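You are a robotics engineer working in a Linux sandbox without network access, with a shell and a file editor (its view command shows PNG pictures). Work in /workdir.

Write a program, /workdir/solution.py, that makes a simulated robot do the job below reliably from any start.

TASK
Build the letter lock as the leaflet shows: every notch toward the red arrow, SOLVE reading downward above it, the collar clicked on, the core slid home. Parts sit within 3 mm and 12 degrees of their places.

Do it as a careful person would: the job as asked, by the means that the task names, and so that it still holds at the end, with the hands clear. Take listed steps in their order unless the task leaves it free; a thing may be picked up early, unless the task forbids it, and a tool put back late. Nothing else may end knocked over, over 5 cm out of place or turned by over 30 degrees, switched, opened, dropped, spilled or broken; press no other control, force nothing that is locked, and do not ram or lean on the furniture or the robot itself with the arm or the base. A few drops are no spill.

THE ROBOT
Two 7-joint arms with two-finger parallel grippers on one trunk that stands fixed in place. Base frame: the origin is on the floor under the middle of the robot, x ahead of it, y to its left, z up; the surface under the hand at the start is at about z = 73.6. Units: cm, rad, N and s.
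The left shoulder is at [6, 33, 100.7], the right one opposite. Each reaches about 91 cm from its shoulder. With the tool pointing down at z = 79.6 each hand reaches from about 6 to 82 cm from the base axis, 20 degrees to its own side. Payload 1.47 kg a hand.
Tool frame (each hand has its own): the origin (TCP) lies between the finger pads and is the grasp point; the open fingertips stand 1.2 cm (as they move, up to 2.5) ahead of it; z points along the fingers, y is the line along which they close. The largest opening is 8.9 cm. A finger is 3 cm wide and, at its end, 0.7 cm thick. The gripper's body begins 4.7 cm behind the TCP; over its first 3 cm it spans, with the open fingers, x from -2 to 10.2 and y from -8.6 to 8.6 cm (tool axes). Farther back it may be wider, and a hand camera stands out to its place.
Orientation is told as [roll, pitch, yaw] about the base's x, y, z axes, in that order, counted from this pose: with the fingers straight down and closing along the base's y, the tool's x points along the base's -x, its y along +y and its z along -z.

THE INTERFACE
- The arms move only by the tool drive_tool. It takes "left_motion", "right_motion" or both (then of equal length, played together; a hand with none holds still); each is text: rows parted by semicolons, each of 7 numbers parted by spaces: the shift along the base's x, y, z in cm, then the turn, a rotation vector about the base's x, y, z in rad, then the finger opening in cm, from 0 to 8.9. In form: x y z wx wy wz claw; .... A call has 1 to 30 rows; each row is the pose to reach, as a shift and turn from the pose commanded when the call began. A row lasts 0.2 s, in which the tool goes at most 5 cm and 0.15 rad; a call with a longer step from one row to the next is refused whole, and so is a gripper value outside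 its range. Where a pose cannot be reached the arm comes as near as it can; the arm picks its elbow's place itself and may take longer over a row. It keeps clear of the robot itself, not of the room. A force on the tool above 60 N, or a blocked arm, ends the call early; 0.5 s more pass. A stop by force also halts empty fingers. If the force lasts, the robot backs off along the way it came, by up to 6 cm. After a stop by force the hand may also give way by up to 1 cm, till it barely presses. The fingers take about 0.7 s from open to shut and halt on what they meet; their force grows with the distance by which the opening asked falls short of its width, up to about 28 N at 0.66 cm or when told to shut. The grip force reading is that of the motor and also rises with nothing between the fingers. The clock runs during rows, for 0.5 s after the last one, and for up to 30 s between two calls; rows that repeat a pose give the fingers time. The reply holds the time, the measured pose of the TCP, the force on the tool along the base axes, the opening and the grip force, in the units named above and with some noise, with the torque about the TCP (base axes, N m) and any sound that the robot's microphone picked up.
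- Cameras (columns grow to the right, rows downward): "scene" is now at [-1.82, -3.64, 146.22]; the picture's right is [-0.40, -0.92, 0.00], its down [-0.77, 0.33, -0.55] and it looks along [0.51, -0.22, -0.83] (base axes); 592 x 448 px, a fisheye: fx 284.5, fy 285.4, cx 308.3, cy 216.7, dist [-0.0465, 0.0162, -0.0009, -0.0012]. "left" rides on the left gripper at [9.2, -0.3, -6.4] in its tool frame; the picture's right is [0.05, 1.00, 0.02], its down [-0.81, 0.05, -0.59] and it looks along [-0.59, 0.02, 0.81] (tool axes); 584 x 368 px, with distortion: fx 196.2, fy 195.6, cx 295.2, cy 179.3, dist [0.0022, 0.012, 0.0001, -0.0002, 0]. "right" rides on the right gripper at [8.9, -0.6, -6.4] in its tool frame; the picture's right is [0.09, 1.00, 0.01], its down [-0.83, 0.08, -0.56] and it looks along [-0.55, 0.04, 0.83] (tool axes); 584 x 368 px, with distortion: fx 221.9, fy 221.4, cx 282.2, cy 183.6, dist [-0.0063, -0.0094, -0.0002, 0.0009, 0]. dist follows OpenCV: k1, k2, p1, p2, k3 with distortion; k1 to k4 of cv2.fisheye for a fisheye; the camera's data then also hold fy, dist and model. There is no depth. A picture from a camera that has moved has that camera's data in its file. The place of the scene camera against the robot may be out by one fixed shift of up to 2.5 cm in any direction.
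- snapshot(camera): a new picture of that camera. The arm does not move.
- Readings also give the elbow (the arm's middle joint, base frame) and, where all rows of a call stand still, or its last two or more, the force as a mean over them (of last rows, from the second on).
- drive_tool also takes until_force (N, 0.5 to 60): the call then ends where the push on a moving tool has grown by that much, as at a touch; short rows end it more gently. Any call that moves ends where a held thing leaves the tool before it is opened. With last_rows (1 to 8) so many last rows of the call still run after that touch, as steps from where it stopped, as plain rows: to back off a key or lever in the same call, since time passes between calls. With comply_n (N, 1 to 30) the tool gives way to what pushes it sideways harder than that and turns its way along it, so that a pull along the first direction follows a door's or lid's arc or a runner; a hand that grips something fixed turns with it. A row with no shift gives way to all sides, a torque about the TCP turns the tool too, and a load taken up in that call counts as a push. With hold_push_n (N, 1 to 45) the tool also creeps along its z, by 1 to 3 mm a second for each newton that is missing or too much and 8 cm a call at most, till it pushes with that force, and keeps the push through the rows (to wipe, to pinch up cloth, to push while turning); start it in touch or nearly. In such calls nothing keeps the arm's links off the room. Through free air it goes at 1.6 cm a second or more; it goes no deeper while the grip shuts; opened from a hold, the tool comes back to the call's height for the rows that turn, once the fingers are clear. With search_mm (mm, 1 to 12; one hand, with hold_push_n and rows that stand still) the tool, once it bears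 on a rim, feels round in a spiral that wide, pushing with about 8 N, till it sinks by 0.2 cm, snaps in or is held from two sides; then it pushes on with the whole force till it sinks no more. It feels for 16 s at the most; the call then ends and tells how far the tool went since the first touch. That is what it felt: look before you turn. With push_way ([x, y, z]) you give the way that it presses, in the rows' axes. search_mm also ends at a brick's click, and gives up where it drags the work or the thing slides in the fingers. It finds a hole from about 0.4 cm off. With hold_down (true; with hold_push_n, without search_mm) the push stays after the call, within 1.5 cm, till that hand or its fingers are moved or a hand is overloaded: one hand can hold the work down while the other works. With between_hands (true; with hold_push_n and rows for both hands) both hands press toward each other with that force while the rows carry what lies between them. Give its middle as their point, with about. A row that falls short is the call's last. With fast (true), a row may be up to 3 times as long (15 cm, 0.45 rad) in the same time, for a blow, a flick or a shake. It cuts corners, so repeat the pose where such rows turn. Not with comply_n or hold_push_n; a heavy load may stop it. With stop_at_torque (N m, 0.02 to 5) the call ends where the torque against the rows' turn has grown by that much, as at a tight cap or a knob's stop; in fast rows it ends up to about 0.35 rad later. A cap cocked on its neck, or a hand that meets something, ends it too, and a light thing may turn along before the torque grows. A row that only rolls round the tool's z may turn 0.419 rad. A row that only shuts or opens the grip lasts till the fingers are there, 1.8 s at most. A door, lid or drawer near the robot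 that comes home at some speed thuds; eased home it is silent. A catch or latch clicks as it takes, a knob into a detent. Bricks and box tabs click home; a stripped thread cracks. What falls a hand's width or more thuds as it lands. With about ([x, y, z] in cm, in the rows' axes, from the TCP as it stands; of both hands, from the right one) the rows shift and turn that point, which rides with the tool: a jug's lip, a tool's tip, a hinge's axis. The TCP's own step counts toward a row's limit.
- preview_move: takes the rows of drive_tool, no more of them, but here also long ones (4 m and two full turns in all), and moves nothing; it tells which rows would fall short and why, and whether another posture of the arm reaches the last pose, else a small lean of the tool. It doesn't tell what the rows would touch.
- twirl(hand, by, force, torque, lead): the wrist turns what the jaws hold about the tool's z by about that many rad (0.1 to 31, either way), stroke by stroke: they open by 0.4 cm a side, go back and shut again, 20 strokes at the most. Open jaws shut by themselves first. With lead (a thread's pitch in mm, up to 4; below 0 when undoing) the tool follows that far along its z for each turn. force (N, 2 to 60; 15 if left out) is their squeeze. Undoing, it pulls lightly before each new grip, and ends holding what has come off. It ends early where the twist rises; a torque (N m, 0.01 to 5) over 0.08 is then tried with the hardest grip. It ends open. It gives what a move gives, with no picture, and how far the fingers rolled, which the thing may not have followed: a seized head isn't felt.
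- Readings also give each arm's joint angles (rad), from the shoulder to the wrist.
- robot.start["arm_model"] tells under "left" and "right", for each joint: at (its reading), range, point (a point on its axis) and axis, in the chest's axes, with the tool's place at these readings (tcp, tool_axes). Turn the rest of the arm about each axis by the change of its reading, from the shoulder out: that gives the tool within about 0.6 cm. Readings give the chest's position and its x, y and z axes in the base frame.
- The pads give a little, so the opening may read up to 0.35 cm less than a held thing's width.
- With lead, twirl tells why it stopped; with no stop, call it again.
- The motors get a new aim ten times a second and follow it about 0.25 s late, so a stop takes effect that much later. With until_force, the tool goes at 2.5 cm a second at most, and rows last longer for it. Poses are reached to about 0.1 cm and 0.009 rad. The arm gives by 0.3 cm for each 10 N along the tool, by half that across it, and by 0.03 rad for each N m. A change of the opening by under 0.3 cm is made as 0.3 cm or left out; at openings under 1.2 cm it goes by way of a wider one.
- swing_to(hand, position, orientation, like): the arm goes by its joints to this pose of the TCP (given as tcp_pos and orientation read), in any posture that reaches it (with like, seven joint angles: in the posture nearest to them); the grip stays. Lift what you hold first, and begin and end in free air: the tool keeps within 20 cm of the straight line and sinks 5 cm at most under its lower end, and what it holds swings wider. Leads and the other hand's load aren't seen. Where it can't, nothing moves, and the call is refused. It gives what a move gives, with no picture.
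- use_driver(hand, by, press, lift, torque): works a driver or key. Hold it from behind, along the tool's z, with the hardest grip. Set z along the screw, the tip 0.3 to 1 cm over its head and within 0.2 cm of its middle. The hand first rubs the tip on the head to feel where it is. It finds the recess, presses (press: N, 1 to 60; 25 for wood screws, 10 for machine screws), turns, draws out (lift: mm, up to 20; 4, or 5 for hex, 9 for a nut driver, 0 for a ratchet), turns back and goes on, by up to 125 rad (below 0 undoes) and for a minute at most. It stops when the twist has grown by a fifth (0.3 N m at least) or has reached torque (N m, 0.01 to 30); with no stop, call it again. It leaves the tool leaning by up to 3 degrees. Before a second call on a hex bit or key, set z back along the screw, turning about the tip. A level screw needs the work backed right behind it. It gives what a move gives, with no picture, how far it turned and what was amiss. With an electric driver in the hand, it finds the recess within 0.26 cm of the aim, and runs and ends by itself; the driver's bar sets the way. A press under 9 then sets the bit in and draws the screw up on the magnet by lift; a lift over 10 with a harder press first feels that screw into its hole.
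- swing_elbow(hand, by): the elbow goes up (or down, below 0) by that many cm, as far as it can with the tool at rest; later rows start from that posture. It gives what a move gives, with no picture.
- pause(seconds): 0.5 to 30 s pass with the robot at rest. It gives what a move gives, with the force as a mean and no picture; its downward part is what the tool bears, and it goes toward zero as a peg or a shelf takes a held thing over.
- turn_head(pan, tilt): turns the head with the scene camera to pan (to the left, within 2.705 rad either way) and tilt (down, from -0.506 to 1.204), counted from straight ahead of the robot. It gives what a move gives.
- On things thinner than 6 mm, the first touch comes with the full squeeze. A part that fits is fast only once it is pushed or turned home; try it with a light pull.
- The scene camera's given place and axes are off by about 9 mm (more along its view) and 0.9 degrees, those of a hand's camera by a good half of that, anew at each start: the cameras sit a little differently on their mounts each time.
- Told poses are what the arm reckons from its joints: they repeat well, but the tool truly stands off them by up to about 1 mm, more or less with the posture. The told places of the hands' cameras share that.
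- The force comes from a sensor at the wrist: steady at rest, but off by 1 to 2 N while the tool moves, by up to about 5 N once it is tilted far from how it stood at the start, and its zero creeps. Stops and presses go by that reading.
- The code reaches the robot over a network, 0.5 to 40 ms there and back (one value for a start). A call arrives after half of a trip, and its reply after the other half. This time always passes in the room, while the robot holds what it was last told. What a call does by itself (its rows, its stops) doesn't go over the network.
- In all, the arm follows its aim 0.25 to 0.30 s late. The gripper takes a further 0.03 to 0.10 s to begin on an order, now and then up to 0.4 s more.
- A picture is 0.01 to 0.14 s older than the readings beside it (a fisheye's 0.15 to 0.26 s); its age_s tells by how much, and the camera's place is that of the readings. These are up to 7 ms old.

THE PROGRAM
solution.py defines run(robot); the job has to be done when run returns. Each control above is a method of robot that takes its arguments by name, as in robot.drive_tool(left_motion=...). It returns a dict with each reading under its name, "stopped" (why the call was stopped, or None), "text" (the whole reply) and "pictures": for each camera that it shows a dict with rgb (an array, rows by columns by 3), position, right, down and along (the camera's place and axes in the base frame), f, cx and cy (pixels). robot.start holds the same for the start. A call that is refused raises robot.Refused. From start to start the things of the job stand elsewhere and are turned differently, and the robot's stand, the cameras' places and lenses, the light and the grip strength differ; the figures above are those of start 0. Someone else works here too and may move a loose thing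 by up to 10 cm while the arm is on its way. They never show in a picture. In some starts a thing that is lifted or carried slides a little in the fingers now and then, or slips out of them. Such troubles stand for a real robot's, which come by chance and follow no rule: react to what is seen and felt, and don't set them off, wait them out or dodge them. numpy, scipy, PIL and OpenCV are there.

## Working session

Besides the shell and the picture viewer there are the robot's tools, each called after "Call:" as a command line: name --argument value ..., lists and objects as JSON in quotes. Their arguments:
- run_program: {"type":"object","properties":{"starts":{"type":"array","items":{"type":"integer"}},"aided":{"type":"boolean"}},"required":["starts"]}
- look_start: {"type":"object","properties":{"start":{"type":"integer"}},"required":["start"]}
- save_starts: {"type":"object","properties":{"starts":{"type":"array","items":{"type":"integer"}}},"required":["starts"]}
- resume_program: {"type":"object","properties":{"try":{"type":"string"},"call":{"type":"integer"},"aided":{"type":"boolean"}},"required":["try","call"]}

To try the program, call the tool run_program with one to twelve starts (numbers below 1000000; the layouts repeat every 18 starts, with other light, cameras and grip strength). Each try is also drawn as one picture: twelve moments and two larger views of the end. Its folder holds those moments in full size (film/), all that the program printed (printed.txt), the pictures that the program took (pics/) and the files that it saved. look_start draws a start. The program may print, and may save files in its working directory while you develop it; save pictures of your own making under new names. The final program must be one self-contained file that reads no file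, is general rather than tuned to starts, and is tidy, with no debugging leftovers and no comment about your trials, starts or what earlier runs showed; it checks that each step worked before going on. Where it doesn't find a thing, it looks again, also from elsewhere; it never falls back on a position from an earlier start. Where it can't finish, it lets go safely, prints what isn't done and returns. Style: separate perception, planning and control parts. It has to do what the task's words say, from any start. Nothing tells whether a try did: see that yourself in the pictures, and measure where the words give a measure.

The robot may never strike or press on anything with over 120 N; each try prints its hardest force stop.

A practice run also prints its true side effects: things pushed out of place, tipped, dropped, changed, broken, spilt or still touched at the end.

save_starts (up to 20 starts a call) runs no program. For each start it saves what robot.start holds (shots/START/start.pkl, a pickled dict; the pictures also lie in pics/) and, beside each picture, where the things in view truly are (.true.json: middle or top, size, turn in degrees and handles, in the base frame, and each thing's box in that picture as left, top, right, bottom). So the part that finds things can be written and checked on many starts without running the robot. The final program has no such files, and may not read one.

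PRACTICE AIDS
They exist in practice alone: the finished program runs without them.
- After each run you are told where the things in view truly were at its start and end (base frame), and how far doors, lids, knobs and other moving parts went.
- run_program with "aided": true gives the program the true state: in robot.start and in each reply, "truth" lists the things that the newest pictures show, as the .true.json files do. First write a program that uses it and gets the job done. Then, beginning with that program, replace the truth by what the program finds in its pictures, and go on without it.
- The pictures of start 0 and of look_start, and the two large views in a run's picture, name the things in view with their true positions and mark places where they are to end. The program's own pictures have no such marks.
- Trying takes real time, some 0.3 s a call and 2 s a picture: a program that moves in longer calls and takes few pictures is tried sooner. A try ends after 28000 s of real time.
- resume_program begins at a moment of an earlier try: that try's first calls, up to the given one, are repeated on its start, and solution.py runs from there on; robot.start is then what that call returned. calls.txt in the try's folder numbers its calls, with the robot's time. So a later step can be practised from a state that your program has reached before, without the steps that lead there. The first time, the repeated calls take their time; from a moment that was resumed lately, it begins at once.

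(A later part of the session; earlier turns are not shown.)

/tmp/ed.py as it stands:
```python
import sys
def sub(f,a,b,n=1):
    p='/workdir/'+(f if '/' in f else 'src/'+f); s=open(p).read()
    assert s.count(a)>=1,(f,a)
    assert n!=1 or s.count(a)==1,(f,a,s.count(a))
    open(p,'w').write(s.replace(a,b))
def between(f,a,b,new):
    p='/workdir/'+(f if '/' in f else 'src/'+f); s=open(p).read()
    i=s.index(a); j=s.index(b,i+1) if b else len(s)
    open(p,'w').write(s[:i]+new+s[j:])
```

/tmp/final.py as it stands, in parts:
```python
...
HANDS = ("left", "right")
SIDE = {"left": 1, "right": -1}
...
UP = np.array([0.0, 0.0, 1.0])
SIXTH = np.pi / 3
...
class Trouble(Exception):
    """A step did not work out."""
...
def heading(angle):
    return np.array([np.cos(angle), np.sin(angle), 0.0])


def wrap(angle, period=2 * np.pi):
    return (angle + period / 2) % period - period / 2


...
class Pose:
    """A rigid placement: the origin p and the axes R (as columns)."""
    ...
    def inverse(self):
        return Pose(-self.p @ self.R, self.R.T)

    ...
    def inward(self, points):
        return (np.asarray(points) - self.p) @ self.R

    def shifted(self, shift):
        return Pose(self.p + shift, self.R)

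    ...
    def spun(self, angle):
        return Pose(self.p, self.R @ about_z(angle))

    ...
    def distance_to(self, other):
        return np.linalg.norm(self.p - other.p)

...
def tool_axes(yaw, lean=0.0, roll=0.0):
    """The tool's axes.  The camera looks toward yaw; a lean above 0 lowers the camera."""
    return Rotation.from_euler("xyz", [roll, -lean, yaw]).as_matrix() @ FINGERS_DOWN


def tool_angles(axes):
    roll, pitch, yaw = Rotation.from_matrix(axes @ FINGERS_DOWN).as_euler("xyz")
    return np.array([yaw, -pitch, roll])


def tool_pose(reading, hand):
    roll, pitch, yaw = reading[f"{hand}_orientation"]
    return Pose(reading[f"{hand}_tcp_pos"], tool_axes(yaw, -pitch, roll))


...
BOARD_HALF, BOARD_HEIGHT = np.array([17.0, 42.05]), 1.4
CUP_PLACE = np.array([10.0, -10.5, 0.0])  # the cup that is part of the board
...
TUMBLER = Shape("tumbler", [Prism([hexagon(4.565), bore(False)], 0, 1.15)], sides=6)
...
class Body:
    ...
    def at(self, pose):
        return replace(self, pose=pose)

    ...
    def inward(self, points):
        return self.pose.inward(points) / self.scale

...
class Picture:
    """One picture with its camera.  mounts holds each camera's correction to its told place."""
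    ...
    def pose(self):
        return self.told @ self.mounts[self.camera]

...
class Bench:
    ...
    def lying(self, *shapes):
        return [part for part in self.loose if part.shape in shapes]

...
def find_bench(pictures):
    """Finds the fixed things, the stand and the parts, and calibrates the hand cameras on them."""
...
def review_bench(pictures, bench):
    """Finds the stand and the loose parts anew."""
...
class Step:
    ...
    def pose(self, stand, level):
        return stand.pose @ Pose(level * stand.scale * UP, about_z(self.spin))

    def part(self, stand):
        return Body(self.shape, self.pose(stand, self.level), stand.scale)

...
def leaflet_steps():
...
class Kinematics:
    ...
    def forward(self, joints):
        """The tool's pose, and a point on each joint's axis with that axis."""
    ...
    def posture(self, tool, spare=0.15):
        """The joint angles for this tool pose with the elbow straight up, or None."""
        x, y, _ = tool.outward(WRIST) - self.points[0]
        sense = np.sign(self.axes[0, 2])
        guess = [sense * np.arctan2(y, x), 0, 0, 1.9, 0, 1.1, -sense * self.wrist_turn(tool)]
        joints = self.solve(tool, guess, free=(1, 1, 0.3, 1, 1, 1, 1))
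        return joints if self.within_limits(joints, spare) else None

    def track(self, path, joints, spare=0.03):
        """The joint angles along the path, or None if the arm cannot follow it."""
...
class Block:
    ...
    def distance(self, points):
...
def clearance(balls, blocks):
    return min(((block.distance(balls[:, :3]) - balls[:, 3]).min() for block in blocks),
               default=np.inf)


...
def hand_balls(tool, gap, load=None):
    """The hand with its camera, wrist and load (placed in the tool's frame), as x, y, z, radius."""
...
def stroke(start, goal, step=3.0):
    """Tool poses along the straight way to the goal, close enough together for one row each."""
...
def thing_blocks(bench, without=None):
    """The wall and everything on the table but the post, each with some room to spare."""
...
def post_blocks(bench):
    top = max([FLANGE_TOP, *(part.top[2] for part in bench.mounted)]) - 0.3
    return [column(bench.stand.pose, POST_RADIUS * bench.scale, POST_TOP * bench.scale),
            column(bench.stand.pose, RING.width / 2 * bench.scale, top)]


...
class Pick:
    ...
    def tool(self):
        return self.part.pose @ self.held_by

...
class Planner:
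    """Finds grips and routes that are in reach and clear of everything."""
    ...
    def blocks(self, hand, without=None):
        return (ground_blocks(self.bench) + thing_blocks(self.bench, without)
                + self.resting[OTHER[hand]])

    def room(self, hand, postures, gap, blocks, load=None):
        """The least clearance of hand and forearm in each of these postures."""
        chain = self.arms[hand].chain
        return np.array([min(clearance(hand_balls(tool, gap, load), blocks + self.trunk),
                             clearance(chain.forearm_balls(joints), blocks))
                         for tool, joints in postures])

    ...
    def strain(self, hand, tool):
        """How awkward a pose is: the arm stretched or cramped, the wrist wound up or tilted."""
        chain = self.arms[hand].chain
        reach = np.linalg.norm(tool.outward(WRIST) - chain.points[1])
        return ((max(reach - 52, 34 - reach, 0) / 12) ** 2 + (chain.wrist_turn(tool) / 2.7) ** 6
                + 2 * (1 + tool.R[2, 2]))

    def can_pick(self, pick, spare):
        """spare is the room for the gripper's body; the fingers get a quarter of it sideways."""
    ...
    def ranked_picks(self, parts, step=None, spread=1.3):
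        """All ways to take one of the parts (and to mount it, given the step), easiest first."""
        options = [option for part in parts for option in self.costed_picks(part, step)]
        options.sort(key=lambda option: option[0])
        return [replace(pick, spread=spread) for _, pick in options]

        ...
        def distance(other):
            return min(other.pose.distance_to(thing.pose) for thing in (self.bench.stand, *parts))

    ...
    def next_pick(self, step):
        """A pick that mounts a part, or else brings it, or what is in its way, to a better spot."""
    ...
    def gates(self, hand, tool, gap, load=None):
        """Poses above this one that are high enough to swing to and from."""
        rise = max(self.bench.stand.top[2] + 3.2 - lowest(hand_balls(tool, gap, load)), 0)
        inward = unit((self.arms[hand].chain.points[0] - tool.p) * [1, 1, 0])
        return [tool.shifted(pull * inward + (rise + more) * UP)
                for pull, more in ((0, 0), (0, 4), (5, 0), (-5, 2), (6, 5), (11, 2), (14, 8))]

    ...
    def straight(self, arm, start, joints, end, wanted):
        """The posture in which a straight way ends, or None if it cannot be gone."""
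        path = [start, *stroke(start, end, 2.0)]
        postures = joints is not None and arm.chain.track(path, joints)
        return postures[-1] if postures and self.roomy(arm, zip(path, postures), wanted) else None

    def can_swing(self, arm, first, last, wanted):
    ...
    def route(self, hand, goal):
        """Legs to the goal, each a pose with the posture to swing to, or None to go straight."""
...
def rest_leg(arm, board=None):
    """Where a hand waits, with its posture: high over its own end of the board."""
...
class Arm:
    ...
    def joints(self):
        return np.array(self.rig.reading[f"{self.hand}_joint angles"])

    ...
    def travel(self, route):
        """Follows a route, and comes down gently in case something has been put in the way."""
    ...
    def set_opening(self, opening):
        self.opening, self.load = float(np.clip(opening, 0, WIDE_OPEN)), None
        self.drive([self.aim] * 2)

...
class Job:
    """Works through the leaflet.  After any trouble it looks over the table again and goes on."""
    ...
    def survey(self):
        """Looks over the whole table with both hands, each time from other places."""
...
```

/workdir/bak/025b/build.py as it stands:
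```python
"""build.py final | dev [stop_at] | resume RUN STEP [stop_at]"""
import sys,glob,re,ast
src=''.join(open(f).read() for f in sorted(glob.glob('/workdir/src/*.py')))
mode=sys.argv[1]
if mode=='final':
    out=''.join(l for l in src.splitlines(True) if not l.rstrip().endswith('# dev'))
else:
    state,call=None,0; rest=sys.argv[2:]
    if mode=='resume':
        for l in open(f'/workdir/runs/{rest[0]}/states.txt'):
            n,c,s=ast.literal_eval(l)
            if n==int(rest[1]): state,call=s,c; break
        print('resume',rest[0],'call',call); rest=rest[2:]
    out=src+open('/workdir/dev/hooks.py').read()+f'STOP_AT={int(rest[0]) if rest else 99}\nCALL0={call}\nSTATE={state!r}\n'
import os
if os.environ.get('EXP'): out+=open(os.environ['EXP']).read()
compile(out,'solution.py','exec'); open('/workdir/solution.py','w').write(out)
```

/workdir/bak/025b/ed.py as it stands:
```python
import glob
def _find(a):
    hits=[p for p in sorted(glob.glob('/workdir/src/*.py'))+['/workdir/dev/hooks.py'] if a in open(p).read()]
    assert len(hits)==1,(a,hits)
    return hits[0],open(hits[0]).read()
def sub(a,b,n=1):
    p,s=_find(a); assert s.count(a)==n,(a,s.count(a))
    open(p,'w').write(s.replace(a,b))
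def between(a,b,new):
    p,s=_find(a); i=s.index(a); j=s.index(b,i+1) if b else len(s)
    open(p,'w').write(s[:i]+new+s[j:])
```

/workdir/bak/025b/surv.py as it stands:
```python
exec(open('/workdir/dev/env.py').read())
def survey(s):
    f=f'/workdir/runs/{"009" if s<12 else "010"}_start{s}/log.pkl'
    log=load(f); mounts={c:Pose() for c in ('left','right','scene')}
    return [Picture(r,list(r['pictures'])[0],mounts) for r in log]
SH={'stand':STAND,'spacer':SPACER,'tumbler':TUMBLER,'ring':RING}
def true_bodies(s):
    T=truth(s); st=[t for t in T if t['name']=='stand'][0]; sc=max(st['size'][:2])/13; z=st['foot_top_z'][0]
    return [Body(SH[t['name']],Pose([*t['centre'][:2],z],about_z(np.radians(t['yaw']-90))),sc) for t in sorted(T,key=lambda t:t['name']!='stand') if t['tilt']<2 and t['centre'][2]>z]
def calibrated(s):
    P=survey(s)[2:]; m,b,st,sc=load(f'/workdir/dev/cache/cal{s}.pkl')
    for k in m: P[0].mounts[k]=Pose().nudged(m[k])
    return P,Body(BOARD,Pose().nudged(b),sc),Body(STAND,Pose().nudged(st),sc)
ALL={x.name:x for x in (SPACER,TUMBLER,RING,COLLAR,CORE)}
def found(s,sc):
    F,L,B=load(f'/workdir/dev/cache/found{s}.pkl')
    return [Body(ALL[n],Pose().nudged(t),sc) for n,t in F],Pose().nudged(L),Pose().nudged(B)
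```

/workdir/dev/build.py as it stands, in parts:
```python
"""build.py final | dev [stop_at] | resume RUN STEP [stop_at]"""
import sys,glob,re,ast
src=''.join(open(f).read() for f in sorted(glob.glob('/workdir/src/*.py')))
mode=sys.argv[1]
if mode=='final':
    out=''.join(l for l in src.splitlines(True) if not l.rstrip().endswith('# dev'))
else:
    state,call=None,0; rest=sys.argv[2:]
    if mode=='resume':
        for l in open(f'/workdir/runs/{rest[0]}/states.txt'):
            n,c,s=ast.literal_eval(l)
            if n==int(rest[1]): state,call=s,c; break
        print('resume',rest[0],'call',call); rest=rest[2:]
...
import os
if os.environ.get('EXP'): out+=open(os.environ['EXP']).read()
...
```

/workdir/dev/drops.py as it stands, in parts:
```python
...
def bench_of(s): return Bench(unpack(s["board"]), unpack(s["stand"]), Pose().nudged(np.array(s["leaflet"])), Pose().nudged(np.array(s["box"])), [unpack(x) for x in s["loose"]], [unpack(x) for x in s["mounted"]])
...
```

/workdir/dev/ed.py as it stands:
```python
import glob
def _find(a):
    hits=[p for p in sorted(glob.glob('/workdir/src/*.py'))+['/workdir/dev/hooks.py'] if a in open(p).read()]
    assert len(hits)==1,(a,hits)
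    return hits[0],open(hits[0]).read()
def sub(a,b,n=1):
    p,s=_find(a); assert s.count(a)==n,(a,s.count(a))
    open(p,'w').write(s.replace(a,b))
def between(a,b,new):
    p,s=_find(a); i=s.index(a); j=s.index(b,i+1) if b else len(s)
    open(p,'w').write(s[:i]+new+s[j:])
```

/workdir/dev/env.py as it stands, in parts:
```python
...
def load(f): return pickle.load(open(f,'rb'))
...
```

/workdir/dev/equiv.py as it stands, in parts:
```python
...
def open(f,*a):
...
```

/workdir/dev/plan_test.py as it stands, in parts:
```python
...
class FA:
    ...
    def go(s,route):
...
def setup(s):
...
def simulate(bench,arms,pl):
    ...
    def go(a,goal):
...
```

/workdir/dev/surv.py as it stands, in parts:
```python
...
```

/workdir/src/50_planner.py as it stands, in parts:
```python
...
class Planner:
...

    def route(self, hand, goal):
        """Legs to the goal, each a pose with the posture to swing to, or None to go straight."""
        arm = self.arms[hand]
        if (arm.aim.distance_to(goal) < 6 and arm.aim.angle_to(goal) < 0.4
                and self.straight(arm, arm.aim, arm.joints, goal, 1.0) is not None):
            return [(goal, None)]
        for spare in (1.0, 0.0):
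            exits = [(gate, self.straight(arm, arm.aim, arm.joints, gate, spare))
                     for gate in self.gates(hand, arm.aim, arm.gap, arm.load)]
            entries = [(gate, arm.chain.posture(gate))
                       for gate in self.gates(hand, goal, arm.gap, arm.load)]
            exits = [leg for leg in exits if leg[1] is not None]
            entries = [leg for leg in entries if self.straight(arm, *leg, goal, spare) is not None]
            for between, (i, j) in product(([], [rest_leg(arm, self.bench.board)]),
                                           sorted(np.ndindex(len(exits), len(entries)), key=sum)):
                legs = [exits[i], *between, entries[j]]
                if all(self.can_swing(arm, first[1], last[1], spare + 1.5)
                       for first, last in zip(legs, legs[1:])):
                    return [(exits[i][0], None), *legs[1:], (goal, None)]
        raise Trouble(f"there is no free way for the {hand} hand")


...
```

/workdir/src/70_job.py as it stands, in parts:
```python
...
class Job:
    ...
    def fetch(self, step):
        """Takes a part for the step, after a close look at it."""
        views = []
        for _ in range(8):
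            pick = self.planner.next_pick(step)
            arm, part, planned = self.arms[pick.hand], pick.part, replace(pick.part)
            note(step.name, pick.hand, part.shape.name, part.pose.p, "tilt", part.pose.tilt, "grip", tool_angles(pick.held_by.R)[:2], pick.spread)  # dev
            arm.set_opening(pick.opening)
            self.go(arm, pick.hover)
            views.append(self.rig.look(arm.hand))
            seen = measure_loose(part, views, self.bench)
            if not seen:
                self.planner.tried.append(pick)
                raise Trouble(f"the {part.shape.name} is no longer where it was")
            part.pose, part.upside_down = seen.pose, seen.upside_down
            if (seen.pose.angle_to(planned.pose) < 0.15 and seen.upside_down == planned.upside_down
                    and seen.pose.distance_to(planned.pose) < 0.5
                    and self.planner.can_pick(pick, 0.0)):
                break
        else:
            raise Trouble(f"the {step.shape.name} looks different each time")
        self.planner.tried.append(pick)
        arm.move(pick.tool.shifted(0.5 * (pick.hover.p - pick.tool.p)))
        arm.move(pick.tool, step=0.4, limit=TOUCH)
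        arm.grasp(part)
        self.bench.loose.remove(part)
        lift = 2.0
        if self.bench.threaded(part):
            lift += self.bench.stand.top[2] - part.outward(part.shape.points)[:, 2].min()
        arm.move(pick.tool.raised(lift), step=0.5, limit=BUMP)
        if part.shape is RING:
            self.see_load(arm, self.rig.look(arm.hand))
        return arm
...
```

```bash
cd /workdir && cat dev/plan_test.py; cat dev/par.sh
```

```text
exec(open('/workdir/dev/surv.py').read())
class FA:
    def __init__(s,start,h,b):
        s.hand=h; s.load=None; s.chain=Kinematics(start,h); s.aim,s.joints=rest_leg(s,b); s.pose=s.aim; s.gap=7
    def go(s,route):
        for g,q in route:
            s.joints=q if q is not None else s.chain.track(stroke(s.aim,g),s.joints)[-1]; s.pose=s.aim=g
def setup(s):
    P,b,st=calibrated(s); F,L,B=found(s,b.scale); T=truth(s)
    for i,x in enumerate(F):
        if x.shape is RING:
            t=min(T,key=lambda t:np.linalg.norm(t['centre']-x.pose.p)); F[i]=x.at(x.pose.spun(np.radians(t['yaw']-90)-x.pose.yaw))
    D=sorted([x for x in F if x.shape in(SPACER,COLLAR)],key=lambda x:greyness(x,P,b))
    for x in D: x.shape=COLLAR if x is D[-1] else SPACER
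    if os.environ.get('FLIP'):
        for x in [D[-1],*[x for x in F if x.shape is RING][:2]]: x.upside_down=True
    bench=Bench(b,st,L,B,F); start=load(f'/workdir/shots/{s}/start.pkl'); arms={h:FA(start,h,b) for h in HANDS}
    return bench,arms,Planner(arms,bench)
def simulate(bench,arms,pl):
    out=[]; st=bench.stand
    def go(a,goal):
        o=arms[OTHER[a.hand]]; r=rest_leg(o,bench.board)[0]
        if o.aim.distance_to(r)>4: o.go(pl.route(o.hand,r))
        a.go(pl.route(a.hand,goal))
    for step in leaflet_steps():
        for k in range(6):
            try:
                pk=pl.next_pick(step); a=arms[pk.hand]; o='%s%d'%(pk.hand[0],round(10*tool_angles(pk.held_by.R)[1]))+{1.3:'',1.0:"'",.6:'"'}[pk.spread]; a.gap=pk.opening
                go(a,pk.hover); a.go([(pk.tool,None),(pk.tool.raised(2),None)]); bench.loose.remove(pk.part); a.load=pk.part.at(pk.held_by.inverse()); a.gap=pk.part.width
                if pk.part.shape is step.shape and pl.can_mount(pk,step):
                    go(a,step.pose(st,ABOVE_POST)@pk.held_by); a.load=None; out.append(o); break
                sp=pl.stopover(pk,step); go(a,sp.tool.raised(HOVER)); a.load=None; bench.loose.append(sp.part if not sp.turns_over else Body(sp.part.shape,Pose([*(sp.part.pose.p-3*heading(tool_angles(sp.tool.R)[0]))[:2],bench.board.pose.p[2]],about_z(1.0)),bench.scale)); o+='FLIP%d'%(10*tool_angles(sp.tool.R)[0]) if sp.turns_over else ''; out.append(o+'(%s->%s)'%(pk.part.shape.name,sp.part.pose.p[:2].round()))
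            except Trouble as e:
                out.append('!!%s %s %s'%(step.name,e,[x.pose.p.round() for x in bench.lying(step.shape)]))
                for a in arms.values(): a.load=None
                if 'reached' in str(e): bench.loose.remove(bench.lying(step.shape)[0])
                break
        bench.mounted.append(step.part(st).at(st.pose.inverse()@step.pose(st,step.level)))
    return out
if sys.argv[0].endswith('plan_test.py'):
  for s in map(int,sys.argv[1:]):
    t0=time.time(); print(s,*simulate(*setup(s)),'%.0fs'%(time.time()-t0))
#!/bin/bash
export OMP_NUM_THREADS=1 OPENBLAS_NUM_THREADS=1
python3 $1 0 1 2 3 4 5 6 7 8 > /tmp/o1 2>&1 &
python3 $1 9 10 11 12 13 14 15 16 17 > /tmp/o2 2>&1
wait; cat /tmp/o1 /tmp/o2
```

```bash
cd /workdir && cat > dev/t310.py <<'E'
exec(open('/workdir/dev/plan_test.py').read())
exec(open('/workdir/dev/drops.py').read())
b=bench_of(ast.literal_eval(open('runs/035_start310/states.txt').readline())[2])
start=load('/workdir/shots/220/start.pkl')
rng=np.random.default_rng(0)
tum=b.lying(TUMBLER)[0]; p0=tum.pose
for k in range(12):
    tum.pose=p0.shifted([*rng.normal(size=2)*0.05*(k>0),0])
    arms={h:FA(start,h,b.board) for h in HANDS}; pl=Planner(arms,b); step=leaflet_steps()[13]
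    pk=pl.next_pick(step); a=arms[pk.hand]; a.gap=pk.opening
    print(pk.hand,pk.tool.p.round(1),tool_angles(pk.tool.R).round(2),pk.spread,'strain',round(pl.strain(pk.hand,pk.tool),1),end=' ')
    try: r=pl.route(pk.hand,pk.hover); print('ok',len(r))
    except Trouble as e:
        print(e)
        for g in pl.gates(pk.hand,pk.hover,a.gap):
            q=a.chain.posture(g)
            if q is None: print('  none'); continue
            ps=np.linspace(a.joints,q,30); path=[a.chain.forward(j)[0] for j in ps]; P=np.array([t.p for t in path]); line=np.linspace(P[0],P[-1],20)
            print('  ',g.p.round(1),pl.straight(a,g,q,pk.hover,0.0) is not None,'astray',np.linalg.norm(P[:,None]-line,axis=-1).min(1).max().round(1),'sink',(P[:,2].min()-line[:,2].min()).round(1),pl.room(pk.hand,zip(path,ps),a.gap,pl.blocks(pk.hand)+post_blocks(b)).round(1)[::3])
E
python3 dev/t310.py
```

```text
left [43.7 40.8 76.9] [-2.31  0.54 -0.  ] 1.3 strain 0.3 ok 3
left [43.8 40.8 76.9] [-2.31  0.54 -0.  ] 1.3 strain 0.3 ok 3
left [43.7 40.8 76.9] [-2.31  0.54 -0.  ] 1.3 strain 0.3 ok 3
left [43.8 40.9 76.9] [-2.31  0.54 -0.  ] 1.3 strain 0.3 ok 3
left [43.7 40.7 76.9] [-2.31  0.54 -0.  ] 1.3 strain 0.3 ok 3
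left [43.7 40.8 76.9] [-2.31  0.54 -0.  ] 1.3 strain 0.3 ok 3
left [43.6 40.8 76.9] [-2.31  0.54 -0.  ] 1.3 strain 0.3 ok 3
left [43.7 40.8 76.9] [-2.31  0.54 -0.  ] 1.3 strain 0.3 ok 3
left [43.7 40.8 76.9] [-2.31  0.54 -0.  ] 1.3 strain 0.3 ok 3
left [43.7 40.9 76.9] [-2.31  0.54 -0.  ] 1.3 strain 0.3 ok 3
left [43.7 40.9 76.9] [-2.31  0.54 -0.  ] 1.3 strain 0.3 ok 3
left [43.7 40.8 76.9] [-2.31  0.54 -0.  ] 1.3 strain 0.3 ok 3
```

```bash
cd /workdir && sed -i 's/rng.normal(size=2)\*0.05\*(k>0),0\])/rng.normal(size=2)*0.05*(k>0),0]).shifted([0,-0.1*k,0]).spun(0.02*rng.normal())/' dev/t310.py && python3 dev/t310.py
```

```text
left [43.7 40.8 76.9] [-2.3   0.54 -0.  ] 1.3 strain 0.3 ok 3
left [43.7 40.7 76.9] [-2.3   0.54 -0.  ] 1.3 strain 0.3 ok 3
left [43.8 40.6 76.9] [-2.32  0.54 -0.  ] 1.3 strain 0.3 ok 3
left [43.7 40.5 76.9] [-2.31  0.54 -0.  ] 1.3 strain 0.3 ok 3
left [42.5 40.7 76.9] [-1.29  0.54 -0.  ] 1.3 strain 0.3 ok 3
left [42.5 40.5 76.9] [-1.27  0.54 -0.  ] 1.3 strain 0.3 ok 3
left [42.6 40.5 76.9] [-1.27  0.54 -0.  ] 1.3 strain 0.3 ok 3
left [42.6 40.3 76.9] [-1.26  0.54 -0.  ] 1.3 strain 0.3 ok 3
left [42.6 40.3 76.9] [-1.28  0.54 -0.  ] 1.3 strain 0.3 ok 3
left [42.5 40.1 76.9] [-1.26  0.54 -0.  ] 1.3 strain 0.3 ok 3
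left [42.5 40.1 76.9] [-1.27  0.54 -0.  ] 1.3 strain 0.3 ok 3
left [42.6 40.  76.9] [-1.26  0.54 -0.  ] 1.3 strain 0.3 ok 3
```

Call:
save_starts --starts '[310]'

```text
shots/310: start.pkl, pics/000_scene.true.json, pics/000_right.true.json, pics/000_left.true.json
```

```bash
cd /workdir && python3 -c "
import json;d=json.load(open('runs/034_start310/pics/011_left.json'));print(list(d))"; ls runs/034_start310/pics | grep png | awk -F_ '$1>540 && $1<660' | tr '\n' ' '
```

```text
['position', 'right', 'down', 'along', 'f', 'cx', 'cy', 'fy', 'dist', 'model', 'age_s']
541_right.png 548_right.png 552_right.png 555_right.png 561_right.png 565_right.png 571_right.png 580_right.png 583_right.png 589_right.png 593_right.png 600_left.png 603_left.png 606_left.png 609_left.png 612_left.png 615_left.png 618_left.png 621_right.png 625_right.png 628_right.png 631_right.png 634_right.png 637_right.png 640_right.png 644_left.png 648_left.png 651_left.png 654_left.png 657_left.png 
```

```bash
cd /workdir && ls runs/034_start310/pics | grep png | awk -F_ '$1>655 && $1<720' | tr '\n' ' '; cat > dev/finalpics.py <<'E'
exec(open('/workdir/dev/plan_test.py').read())
import json
def cam_pose(d):
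    l,_,r=np.linalg.svd(np.c_[d['right'],d['down'],d['along']]); return Pose(d['position'],l@r)
def final_pics(run,lo,hi,mounts):
    s=int(run.split('start')[1]); st=load(f'/workdir/shots/{s}/start.pkl'); out=[]
    for f in sorted(os.listdir(f'/workdir/runs/{run}/pics')):
        n,cam=f.split('.')[0].split('_')
        if f.endswith('.png') and lo<=int(n)<=hi and cam!='scene':
            d=json.load(open(f'/workdir/runs/{run}/pics/{f[:-4]}.json')); d['rgb']=cv2.imread(f'/workdir/runs/{run}/pics/{f}')[...,::-1]
            tool=cam_pose(d)@cam_pose(st['pictures'][cam]).inverse()@tool_pose(st,cam)
            r={'pictures':{cam:d}}
            for h in HANDS:
                t=tool if h==cam else Pose([31,SIDE[h]*40,106],tool_axes(-SIDE[h]*1.2)); y,l,ro=tool_angles(t.R)
                r[f'{h}_tcp_pos'],r[f'{h}_orientation'],r[f'{h}_finger_gap']=t.p,[ro,-l,y],8.9
            out.append(Picture(r,cam,mounts))
    return out
E
cat > dev/t310.py <<'E'
exec(open('/workdir/dev/finalpics.py').read())
run='034_start310'; mounts={c:Pose() for c in HANDS}
b=find_bench(final_pics(run,9,58,mounts)); steps=leaflet_steps(); start=load('/workdir/shots/310/start.pkl')
b.mounted = [s.part(b.stand).at(b.stand.pose.inverse() @ s.part(b.stand).pose) for s in steps[:13]]
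review_bench(final_pics(run,600,640,mounts),b)
print([(p.shape.name,p.pose.p.round(2),round(p.pose.tilt,2)) for p in b.loose])
arms={h:FA(start,h,b.board) for h in HANDS}; pl=Planner(arms,b); step=steps[13]
pickle.dump(dict(board=(b.board.pose.twist,b.scale),stand=b.stand.pose.twist,leaflet=b.leaflet.twist,box=b.box.twist,loose=[(p.shape.name,p.pose.twist) for p in b.loose]),open('/tmp/b310.pkl','wb'))
pk=pl.next_pick(step); a=arms[pk.hand]; a.gap=pk.opening
print(pk.hand,pk.tool.p.round(1),tool_angles(pk.tool.R).round(2),pk.spread,'strain',round(pl.strain(pk.hand,pk.tool),1),end=' ')
try: r=pl.route(pk.hand,pk.hover); print('ok',len(r))
except Trouble as e:
    print(e)
    for g in pl.gates(pk.hand,pk.hover,a.gap):
        q=a.chain.posture(g)
        if q is None: print('  none'); continue
        ps=np.linspace(a.joints,q,30); path=[a.chain.forward(j)[0] for j in ps]; P=np.array([t.p for t in path]); line=np.linspace(P[0],P[-1],20)
        print('  ',g.p.round(1),pl.straight(a,g,q,pk.hover,0.0) is not None,'astray',np.linalg.norm(P[:,None]-line,axis=-1).min(1).max().round(1),'sink',(P[:,2].min()-line[:,2].min()).round(1),pl.room(pk.hand,zip(path,ps),a.gap,pl.blocks(pk.hand)+post_blocks(b)).round(1)[::2])
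E
python3 dev/t310.py
```

```text
657_left.png 660_left.png 663_left.png 666_right.png 669_right.png 672_right.png 675_right.png 678_right.png 681_right.png 684_right.png 690_left.png 700_left.png 710_left.png [('core', array([60.  ,  0.14, 75.47]), np.float64(0.0)), ('tumbler', array([42.92, 39.93, 74.15]), np.float64(0.0)), ('letter ring', array([ 44.56, -15.23,  75.51]), np.float64(0.0)), ('collar', array([60.56, 29.  , 75.5 ]), np.float64(0.0))]
right [43.1 39.3 76.9] [-1.27 -0.75 -0.  ] 1.3 strain 2.9 there is no free way for the right hand
   [43.1 39.3 95.1] True astray 24.5 sink 0.0 [ 6.4  8.5 12.  17.  19.8 20.2 19.4 18.4 17.4 15.6 15.2 17.9 11.9  6.   0.5]
   [43.1 39.3 99.1] True astray 25.5 sink 0.0 [ 6.4  8.4 11.8 16.7 19.8 20.3 20.7 20.  18.9 18.4 18.  18.3 12.3  6.2  0.1]
   [40.8 34.9 95.1] True astray 20.2 sink 0.0 [ 6.4  8.7 12.3 17.3 19.6 19.8 20.  19.2 15.8 13.6 13.  15.6 11.1  5.9  0.4]
  none
   [ 40.4  34.  100.1] True astray 19.5 sink 0.0 [ 6.4  8.6 12.2 17.1 19.6 19.6 20.1 20.9 18.1 16.1 15.5 17.4 11.4  5.1 -0.2]
   [38.1 29.5 97.1] False astray 17.1 sink 0.0 [ 6.4  8.8 12.6 17.5 19.5 19.4 19.7 19.6 16.4 14.2 13.6 15.2 11.5  6.  -0.1]
   [ 36.7  26.9 103.1] False astray 15.6 sink 0.0 [ 6.4  8.8 12.4 17.2 19.4 19.1 19.2 19.6 19.3 17.3 16.9 18.  12.6  7.   0.8]
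```

```bash
cd /workdir && python3 - <<'E'
exec(open('dev/ed.py').read())
sub('''            for between, (i, j) in product(([], [rest_leg(arm, self.bench.board)]),
                                           sorted(np.ndindex(len(exits), len(entries)), key=sum)):
                legs = [exits[i], *between, entries[j]]
                if all(self.can_swing(arm, first[1], last[1], spare + 1.5)
                       for first, last in zip(legs, legs[1:])):
                    return [(exits[i][0], None), *legs[1:], (goal, None)]
''','''            for legs in self.swings(arm, exits, entries):
                if all(self.can_swing(arm, first[1], last[1], spare + 1.5)
                       for first, last in zip(legs, legs[1:])):
                    return [(legs[0][0], None), *legs[1:], (goal, None)]
''')
sub('''    def route(self, hand, goal):
''','''    def swings(self, arm, exits, entries):
        """Ways from an exit to an entry: in one swing, by the resting place, or in two halves."""
        pairs = [(exits[i], entries[j])
                 for i, j in sorted(np.ndindex(len(exits), len(entries)), key=sum)]
        yield from pairs
        for first, last in pairs:
            yield first, rest_leg(arm, self.bench.board), last
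        for first, last in pairs:
            halfway = (first[1] + last[1]) / 2
            yield first, (arm.chain.forward(halfway)[0], halfway), last

    def route(self, hand, goal):
''')
sub('''            arm.set_opening(pick.opening)
            self.go(arm, pick.hover)
''','''            self.planner.tried.append(pick)
            arm.set_opening(pick.opening)
            self.go(arm, pick.hover)
''')
sub('''                self.planner.tried.append(pick)
                raise Trouble(f"the {part.shape.name} is no longer''','''                raise Trouble(f"the {part.shape.name} is no longer''')
sub('''                break
        else:
            raise Trouble(f"the {step.shape.name} looks different each time")
        self.planner.tried.append(pick)
''','''                break
            self.planner.tried.pop()
        else:
            raise Trouble(f"the {step.shape.name} looks different each time")
''')
E
python3 dev/t310.py
cat > dev/plan_mc.py <<'E'
exec(open('/workdir/dev/plan_test.py').read())
SEED=int(os.environ.get('SEED',0))
for s in map(int,sys.argv[1:]):
  for rep in range(2):
    rng=np.random.default_rng([SEED,s,rep]); t0=time.time()
    bench,arms,pl=setup(s); b=bench.board
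    def rnd(): return 10*np.sqrt(rng.uniform())*heading(rng.uniform(0,6.28))
    for _ in range(30):
        p=bench.stand.pose.shifted(rnd()).spun(rng.normal()*0.2)
        if np.all(np.abs(b.inward(p.p)[:2])<BOARD_HALF-5) and all(x.pose.distance_to(p)>11 for x in bench.loose) and np.linalg.norm(b.inward(p.p)-CUP_PLACE)>10:
            bench.stand=bench.stand.at(p); break
    for x in bench.loose:
        if x.pose.tilt>0.1 or rng.uniform()<0.3: continue
        for _ in range(30):
            p=x.pose.shifted(rnd()).spun(rng.uniform(0,6.28)); l=b.inward(p.p); out=np.abs(l[:2])-BOARD_HALF
            if -1<out.max()<3.5 or l[0]<-BOARD_HALF[0]-3: continue
            p.p[2]=b.pose.p[2]-(BOARD_HEIGHT*b.scale if out.max()>0 else 0)
            if min(k.distance(p.p[None]+0.5*UP)[0] for k in thing_blocks(bench,x))>x.shape.radius+0.3: x.pose=p; break
    o=simulate(bench,arms,pl)
    print(s,rep,bench.stand.pose.p[:2].round(),len(o),*[x for x in o if '!!' in x],'%.0fs'%(time.time()-t0),flush=True)
E
bash dev/par.sh dev/plan_mc.py
```

```text
[('core', array([60.  ,  0.14, 75.47]), np.float64(0.0)), ('tumbler', array([42.92, 39.93, 74.15]), np.float64(0.0)), ('letter ring', array([ 44.56, -15.23,  75.51]), np.float64(0.0)), ('collar', array([60.56, 29.  , 75.5 ]), np.float64(0.0))]
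right [43.1 39.3 76.9] [-1.27 -0.75 -0.  ] 1.3 strain 2.9 ok 4
0 0 [ 42. -14.] 17 11s
0 1 [ 38. -17.] 17 11s
1 0 [44.  5.] 17 11s
1 1 [45.  4.] 17 11s
2 0 [48.  4.] 17 12s
2 1 [46.  5.] 17 13s
3 0 [42.  1.] 18 !!tumbler 5 no tumbler can be reached [array([46., 41., 74.])] 13s
3 1 [45. -6.] 17 12s
4 0 [33. -9.] 17 12s
4 1 [36. -5.] 17 12s
5 0 [ 48. -20.] 17 10s
5 1 [ 57. -17.] 17 !!spacer 5 there is no free way for the right hand [] 11s
6 0 [42. 11.] 17 12s
6 1 [43. 10.] 18 12s
7 0 [ 55. -21.] 17 10s
7 1 [ 54. -19.] 17 10s
8 0 [60. -9.] 18 12s
8 1 [ 66. -11.] 18 !!tumbler 5 no tumbler can be reached [array([55., 36., 73.])] 13s
9 0 [ 38. -10.] 17 12s
9 1 [40. -8.] 17 12s
10 0 [50. -4.] 17 11s
10 1 [49. -3.] 17 12s
11 0 [48. 14.] 17 12s
11 1 [43.  9.] 17 12s
12 0 [41. -6.] 17 12s
12 1 [ 40. -15.] 17 11s
13 0 [52. 12.] 19 !!tumbler 4 no tumbler can be reached [array([63., 54., 76.]), array([52., 58., 74.])] !!tumbler 5 no tumbler can be reached [array([52., 58., 74.])] 13s
13 1 [47. 14.] 17 12s
14 0 [42. -9.] 17 12s
14 1 [45. -5.] 17 12s
15 0 [43. -2.] 18 12s
15 1 [47. -9.] 18 13s
16 0 [38.  5.] 18 13s
16 1 [44. -6.] 17 12s
17 0 [58. -4.] 17 12s
17 1 [61. -4.] 17 12s
```

```bash
cd /workdir && python3 - <<'E'
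s=open('dev/plan_mc.py').read()
head,rest=s.split("for s in map(int,sys.argv[1:]):\n  for rep in range(2):\n")
body,tail=rest.split("    o=simulate")
open('dev/plan_mc.py','w').write(head+"def shuffled(s,rep):\n"+body+"    return bench,arms,pl\nfor s in map(int,sys.argv[1:]):\n  for rep in range(2):\n    t0=time.time(); bench,arms,pl=shuffled(s,rep)\n    o=simulate"+tail)
E
cat > dev/t_mc.py <<'E'
exec(open('/workdir/dev/plan_mc.py').read())
import collections
for s,rep,xy in ((3,0,(46,41)),(8,1,(55,36)),(13,0,(63,54)),(13,0,(52,58))):
    bench,arms,pl=shuffled(s,rep); p=min(bench.loose,key=lambda x:np.linalg.norm(x.pose.p[:2]-xy)); bench.loose=[p]
    print(s,'board',(np.abs(bench.board.pose.inward(p.pose.p)[:2])-BOARD_HALF*bench.scale).round(1),'box',bench.box.inward(p.pose.p).round(1),'yaw',np.degrees(wrap(p.pose.yaw-bench.board.pose.yaw,SIXTH)).round())
    best=[]
    for pk in pl.ranked_picks([p],spread=0.6):
        bl=pl.blocks(pk.hand,p); c=[min(clearance(hand_balls(t,pk.opening),[k]) for t in (pk.tool,pk.hover)) for k in bl]
        best.append((round(min(c),2),int(np.argmin(c)),pk.hand,tool_angles(pk.tool.R).round(2)[:2].tolist(),pl.can_pick(pk,0)))
    for x in sorted(best)[::-1][:5]: print('   ',*x)
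E
python3 dev/t_mc.py
```

```text
3 board [-11.9   5.9] box [-16.5  -9.3  -6.8] yaw 23.0
    -0.27 4 left [0.91, 0.49] False
    -0.58 4 left [0.92, 0.2] False
    -0.7 4 right [-2.25, -0.9] False
    -0.7 4 left [-2.23, -0.4] False
    -0.7 4 left [-2.25, -0.9] False
8 board [-11.2   6. ] box [-14.2  -6.8  -6.9] yaw -4.0
    -1.28 4 right [0.7, 0.54] False
    -1.28 4 left [0.7, 0.54] False
    -1.55 4 right [0.7, 0.25] False
    -1.55 4 left [0.7, 0.25] False
    -1.62 4 right [-2.44, -0.45] False
13 board [-1.5 -1.2] box [ -4.8 -12.   -5.5] yaw 18.0
    -0.09 4 right [2.01, 0.54] False
    -0.09 4 left [2.01, 0.54] False
    -0.48 4 right [2.01, 0.25] False
    -0.48 4 left [2.01, 0.25] False
    -0.59 4 right [-1.14, -0.95] False
13 board [-12.1   4.2] box [-15.4  -6.7  -6.9] yaw 11.0
    -1.82 4 left [0.82, 0.54] False
    -1.82 4 left [-0.22, 0.54] False
    -2.0 4 right [2.92, -0.25] False
    -2.0 4 right [0.82, 0.25] False
    -2.0 4 right [-0.22, 0.25] False
```

```bash
cd /workdir && cat > dev/t_mc.py <<'E'
exec(open('/workdir/dev/plan_mc.py').read())
old=Planner.route
def route(self,hand,goal):
    try: return old(self,hand,goal)
    except Trouble:
        a=self.arms[hand]; print('from',a.aim.p.round(1),tool_angles(a.aim.R).round(2),a.joints.round(2),'to',goal.p.round(1),tool_angles(goal.R).round(2))
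        bl=self.blocks(hand)+post_blocks(self.bench)
        for g in self.gates(hand,a.aim,a.gap,a.load):
            path=[a.aim,*stroke(a.aim,g,2.0)]; ps=a.chain.track(path,a.joints)
            print(' exit',g.p.round(1),ps and self.room(hand,zip(path,ps),a.gap,bl,a.load).round(1), ps and [int(np.argmin([clearance(hand_balls(t,a.gap,a.load),[k]) for k in bl])) for t in path])
        for g in self.gates(hand,goal,a.gap,a.load): print(' entry',g.p.round(1),self.straight(a,g,a.chain.posture(g),goal,0) is not None)
        raise
Planner.route=route
print(simulate(*shuffled(*map(int,os.environ['CASE'].split()))))
E
CASE="5 1" python3 dev/t_mc.py
```

```text
from [52.  26.6 80. ] [-1.61 -0.54  0.  ] [ 0.79  0.94  0.11  1.28  0.5   0.55 -1.08] to [ 56.5 -17.4  95.9] [-2.63 -0.54  0.  ]
 exit [52.  26.6 95.7] [ 0.4 -0.6 -0.6  0.3  2.3  3.1  4.   5.3  7. ] [4, 4, 4, 4, 4, 5, 5, 5, 5]
 exit [52.  26.6 99.7] [ 0.4 -0.6 -0.6  0.4  2.3  3.1  4.   5.4  7.1  7.7  7.7] [4, 4, 4, 4, 4, 5, 5, 5, 5, 20, 20]
 exit [49.  22.7 95.7] [ 0.4 -0.3  0.1  0.4  1.8  3.6  5.4  7.2  7.7  7.6] [4, 4, 4, 4, 4, 4, 4, 4, 20, 20]
 exit [55.1 30.6 97.7] None None
 exit [ 48.4  21.9 100.7] [ 0.4 -0.3  0.   0.6  2.3  4.2  6.1  7.7  7.8  7.6  7.5  7.4] [4, 4, 4, 4, 4, 4, 4, 5, 20, 20, 20, 20]
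 exit [45.3 17.9 97.7] [ 0.4 -0.   0.6  1.4  2.7  4.4  6.2  7.2  7.1  7.   7.   7.1] [4, 4, 4, 4, 4, 4, 4, 20, 20, 20, 20, 20]
 exit [ 43.5  15.5 103.7] [ 0.4 -0.   0.6  1.4  2.9  4.7  6.5  7.2  7.1  7.   7.   7.1  7.1  7.3  7.5] [4, 4, 4, 4, 4, 4, 4, 20, 20, 20, 20, 20, 20, 20, 20]
 entry [ 56.5 -17.4  95.9] True
 entry [ 56.5 -17.4  99.9] True
 entry [ 51.7 -18.9  95.9] True
 entry [ 61.3 -15.9  97.9] True
 entry [ 50.8 -19.2 100.9] True
 entry [ 46.  -20.7  97.9] True
 entry [ 43.1 -21.5 103.9] True
['r0', 'r0', 'r5', 'r0', 'r0', 'r5', 'r0', 'r0', 'r0', 'r0', 'r-2', 'r0', '!!spacer 5 there is no free way for the right hand []', 'l-5', 'r0', 'r0', 'r0']
```

```bash
cd /workdir && python3 - <<'E'
exec(open('dev/ed.py').read())
sub('''        """Legs to the goal, each a pose with the posture to swing to, or None to go straight."""
''','''        """Legs to the goal, each a pose with the posture to swing to, or None to go straight.

        A hand that is hemmed in may leave through the room that the obstacles have to spare.
        """
''')
sub("        for spare in (1.0, 0.0):\n","        for leaving, spare in ((1.0, 1.0), (0.0, 0.0), (-0.3, 0.0), (-1.0, 0.0)):\n")
sub("self.straight(arm, arm.aim, arm.joints, gate, spare))","self.straight(arm, arm.aim, arm.joints, gate, leaving))")
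E
CASE="5 1" python3 dev/t_mc.py; SEED=1 bash dev/par.sh dev/plan_mc.py | grep -E '!!|Error'
```

```text
['r0', 'r0', 'r5', 'r0', 'r0', 'r5', 'r0', 'r0', 'r0', 'r0', 'r-2', 'r0', 'r-5', 'l-5', 'r0', 'r0', 'r0']
3 0 [45. -4.] 17 !!tumbler 5 no tumbler can be reached [array([45., 42., 74.])] 12s
```

```bash
cd /workdir && SEED=2 bash dev/par.sh dev/plan_mc.py | grep -E '!!|Error'; FLIP=1 SEED=3 timeout 330 bash dev/par.sh dev/plan_mc.py | grep -E '!!|Error'; cat /tmp/o1 /tmp/o2 | wc -l
```

```text
0 0 [ 42. -17.] 17 !!tumbler 5 no tumbler can be reached [array([67., 24., 74.])] 10s
4 1 [34. -1.] 17 !!tumbler 5 no tumbler can be reached [array([53., 42., 74.])] 11s
16 1 [39.  4.] 17 !!tumbler 5 no tumbler can be reached [array([54., 47., 75.])] 12s
0 0 [ 43. -19.] 21 !!tumbler 5 no tumbler can be reached [array([78., 21., 74.])] 16s
15 0 [48. -4.] 21 !!tumbler 5 there is no free way for the left hand [] 18s
17 0 [61. -3.] 20 !!ring S no letter ring can be reached [array([54., -1., 76.])] 18s
36
```

```bash
cd /workdir && FLIP=1 SEED=3 CASE="15 0" python3 dev/t_mc.py; cat > dev/t_mc2.py <<'E'
exec(open('/workdir/dev/plan_mc.py').read())
for SEED,s,rep,xy in ((2,0,0,(67,24)),(2,4,1,(53,42)),(2,16,1,(54,47)),(3,0,0,(78,21)),(3,17,0,(54,-1))):
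    bench,arms,pl=shuffled(s,rep); p=min(bench.loose,key=lambda x:np.linalg.norm(x.pose.p[:2]-xy)); bench.loose=[p]
    print(s,'board',(np.abs(bench.board.pose.inward(p.pose.p)[:2])-BOARD_HALF*bench.scale).round(1),'box',bench.box.inward(p.pose.p).round(1),'stand',bench.stand.inward(p.pose.p).round(1),'yaw',np.degrees(wrap(p.pose.yaw-bench.board.pose.yaw,SIXTH)).round())
    best=[]
    for pk in pl.ranked_picks([p],spread=0.6):
        bl=pl.blocks(pk.hand,p); c=[min(clearance(hand_balls(t,pk.opening),[k]) for t in (pk.tool,pk.hover)) for k in bl]
        best.append((round(min(c),2),int(np.argmin(c)),pk.hand,tool_angles(pk.tool.R).round(2)[:2].tolist(),pl.can_pick(pk,0)))
    for x in sorted(best)[::-1][:3]: print('   ',*x)
    print(sum(x[-1] for x in best))
E
python3 dev/t_mc2.py
```

```text
from [48.6 34.4 79.6] [-1.8  -0.75  0.  ] [ 0.3   0.26 -0.03  2.36 -1.05  0.89  2.46] to [48.  -3.5 96.1] [ 2.22 -0.75 -0.  ]
 exit [48.6 34.4 96. ] [-0.2 -0.5 -1.8 -1.4  0.4  1.2  1.3  2.4  4.1  5.8] [4, 4, 4, 4, 4, 5, 5, 5, 5, 5]
 exit [ 48.6  34.4 100. ] [-0.2 -0.5 -1.9 -1.3  0.6  1.2  1.3  2.6  4.3  6.1  7.9  9.7] [4, 4, 4, 4, 4, 5, 5, 5, 5, 5, 5, 5]
 exit [43.6 34.2 96. ] [-0.2 -0.5 -1.5 -1.4  0.4  2.3  3.8  5.   6.5  8.1] [4, 4, 4, 4, 4, 4, 5, 5, 5, 5]
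 exit [53.6 34.5 98. ] [-0.2 -1.  -1.8 -1.3  0.5  0.4  0.6  2.2  4.   5.8  7.7] [4, 4, 4, 4, 4, 5, 5, 5, 5, 5, 5]
 exit [ 42.6  34.2 101. ] [-0.2 -0.5 -1.5 -1.5  0.3  2.1  3.4  4.6  5.9  7.5  9.1 10.9 12.6] [4, 4, 4, 4, 4, 4, 5, 5, 5, 5, 5, 5, 5]
 exit [37.6 34.  98. ] [-0.2 -0.6 -1.5 -0.9  0.2  2.   3.9  5.8  7.8  9.7 11.7 13.6] [4, 4, 4, 4, 4, 4, 4, 4, 4, 4, 4, 4]
 exit [ 34.6  33.9 104. ] [-0.2 -0.5 -1.4 -1.1 -0.2  1.6  3.5  5.3  7.2  9.1 10.9 12.8 14.6 15.1 14.2 13.4] [4, 4, 4, 4, 4, 4, 4, 4, 4, 4, 4, 4, 5, 5, 5, 5]
 entry [48.  -3.5 96.1] True
 entry [ 48.   -3.5 100.1] True
 entry [44.2 -0.2 96.1] True
 entry [51.8 -6.8 98.1] True
 entry [ 43.5   0.4 101.1] True
 entry [39.7  3.7 98.1] True
 entry [ 37.5   5.7 104.1] True
['r0', 'r0', 'r5', 'l0', 'l0', 'r5', 'r0', 'l0', 'r0', 'l0', 'l0', 'r5FLIP20(letter ring->[ 51. -24.])', 'r0', 'r0', '!!tumbler 5 there is no free way for the left hand []', 'r5FLIP20(letter ring->[ 51. -24.])', 'r0', 'r5FLIP20(collar->[ 51. -24.])', 'r0', 'l-13(core->[44. 12.])', 'r0']
0 board [-6.7  3.5] box [ -8.8 -11.   -6.8] stand [ 47.5 -15.   -1.4] yaw 25.0
    -1.33 4 right [1.77, 0.54] False
    -1.33 4 left [1.77, 0.54] False
    -1.5 4 right [1.77, 0.25] False
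0
4 board [-11.    5.3] box [-14.4  -7.5  -6.8] stand [-38.4  31.   -1.4] yaw 1.0
    -0.88 4 left [0.46, 0.54] False
    -1.16 4 right [-2.68, -0.95] False
    -1.16 4 left [-2.68, -0.95] False
0
16 board [-13.5   5.4] box [-15.8  -6.1  -6.8] stand [23.2 41.6 -1.4] yaw -12.0
    -1.69 4 left [0.18, 0.56] False
    -1.82 4 left [-2.97, -0.47] False
    -1.83 4 right [0.18, 0.27] False
0
0 board [4.5 2.6] box [  2.4 -11.9  -6.8] stand [ 43.7 -32.1  -1.4] yaw 12.0
    -0.31 4 right [1.55, 0.25] False
    -0.31 4 left [1.55, 0.25] False
    -0.59 4 right [-1.6, -0.75] False
0
17 board [ -3.7 -38.2] box [-32.1 -54.7  -5.5] stand [20.6 -5.8 -0. ] yaw 7.0
    0.36 1 right [2.99, 0.54] True
    0.36 1 right [2.99, -0.54] True
    0.36 1 right [2.73, 0.54] True
308
```

```bash
cd /workdir && bash dev/par.sh dev/plan_test.py | cut -c1-170; cat > dev/exp_state.py <<'E'

def run(robot):
    job = Job(robot)
    job.survey()
    b = job.bench
    b.mounted = [s.part(b.stand).at(b.stand.pose.inverse() @ s.part(b.stand).pose) for s in job.steps[:13]]
    arm = job.arms["right"]
    arm.set_opening(5.6)
    for goal in (Pose([43.1, 39.3, 81.4], tool_axes(-1.27, -0.75)), rest_leg(arm, b.board)[0]):
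        route = job.planner.route("right", goal)
        print([(g.p.round(1), tool_angles(g.R).round(2), q is not None) for g, q in route])
        arm.travel(route)
        print(arm.pose.p, arm.joints)
E
EXP=dev/exp_state.py python3 dev/build.py dev
```

```text
0 r0 r0 r5 r0 r0 r5 r0 r0 r0 r0 l0 r0 l0 l-2 r0 r0 r0 11s
1 l0 l0 r5 l0 l0 r5 l0 l0 l0 l0 l0 r0 l2 l2 r0 r0 l0 12s
2 l0 l0 r5 r0 l0 r5 r0 l0 r0 l0 l0 r0 l5 l0 r0 l-5 r0 13s
3 r0 l0 r5 r0 l0 r5 l0 l0 r0 l0 r2 r0 r2 l2 l0 l0 r0 13s
4 l0 l0 r5 l0 l0 r5 l0 l0 r0 l0 l0 r0 r2 l5 r0 l0 l0 12s
5 r0 r0 r5 r0 r0 r5 r0 r0 r0 r0 r0 r0 r0 l-2 r-2 r0 r0 10s
6 l0 l0 r5 l0 l0 r5 l0 l0 r0 l0 r0 r0 l2 l2 r0 r0 l0 12s
7 r0 r0 r5 r0 r0 r5 r0 r0 r0 r0 r0 r0 l-2 r0 r0 r0 r0 10s
8 r0 r0 r5 r2 l-3 r5 r0 r-4 r-3 l-2 r-5 r-2 l-2 l-5(tumbler->[44.  9.]) r0 r-2 r0 r0 14s
9 l0 l0 r5 l0 l0 r5 r0 l0 r0 l0 l0 r0 l-5 l0 r0 r0(core->[ 43. -18.]) r0 r0 15s
10 l0 l0 r5 l0 l0 r5 l0 l0 r0 l0 l0 r0 l0 l0 r0 r-2 l0 12s
11 l0 l0 r5 l0 l0 l5 l0 l0 r0 r0 l0 r0 r0 l2 r0 l0 l0 12s
12 r0 r0 r5 r0 r0 r5 r0 r0 r0 l0 l0 r0 l0 r0 r0 r0 r0 11s
13 l0 l0 l5 l0 l0 l5 l0 l0 r0 l0 l0 r-2 r0 l0 l0 l0 l0 11s
14 l0 l0 r5 l0 l0 r5 r0 r0 r0 l0 l0 r0 l-8 l-3 r0 l0 r0 12s
15 r0 r0 r5 l0 l0 r5 r0 l0 r0 l0 l0 r0 r0 l0 r0 r0 l-13(core->[45.  9.]) r0 13s
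16 l0 l0 r5 r0 l0 r5 l0 l0 r0 l-2 l0 r0 l5 l-5 r0 l0 r0 13s
17 r0 l-3 r5 r0 l-3 r5 r0 l0 r0 r0 l-3 r0 l0 l0 r-2 r0 r0 13s
```

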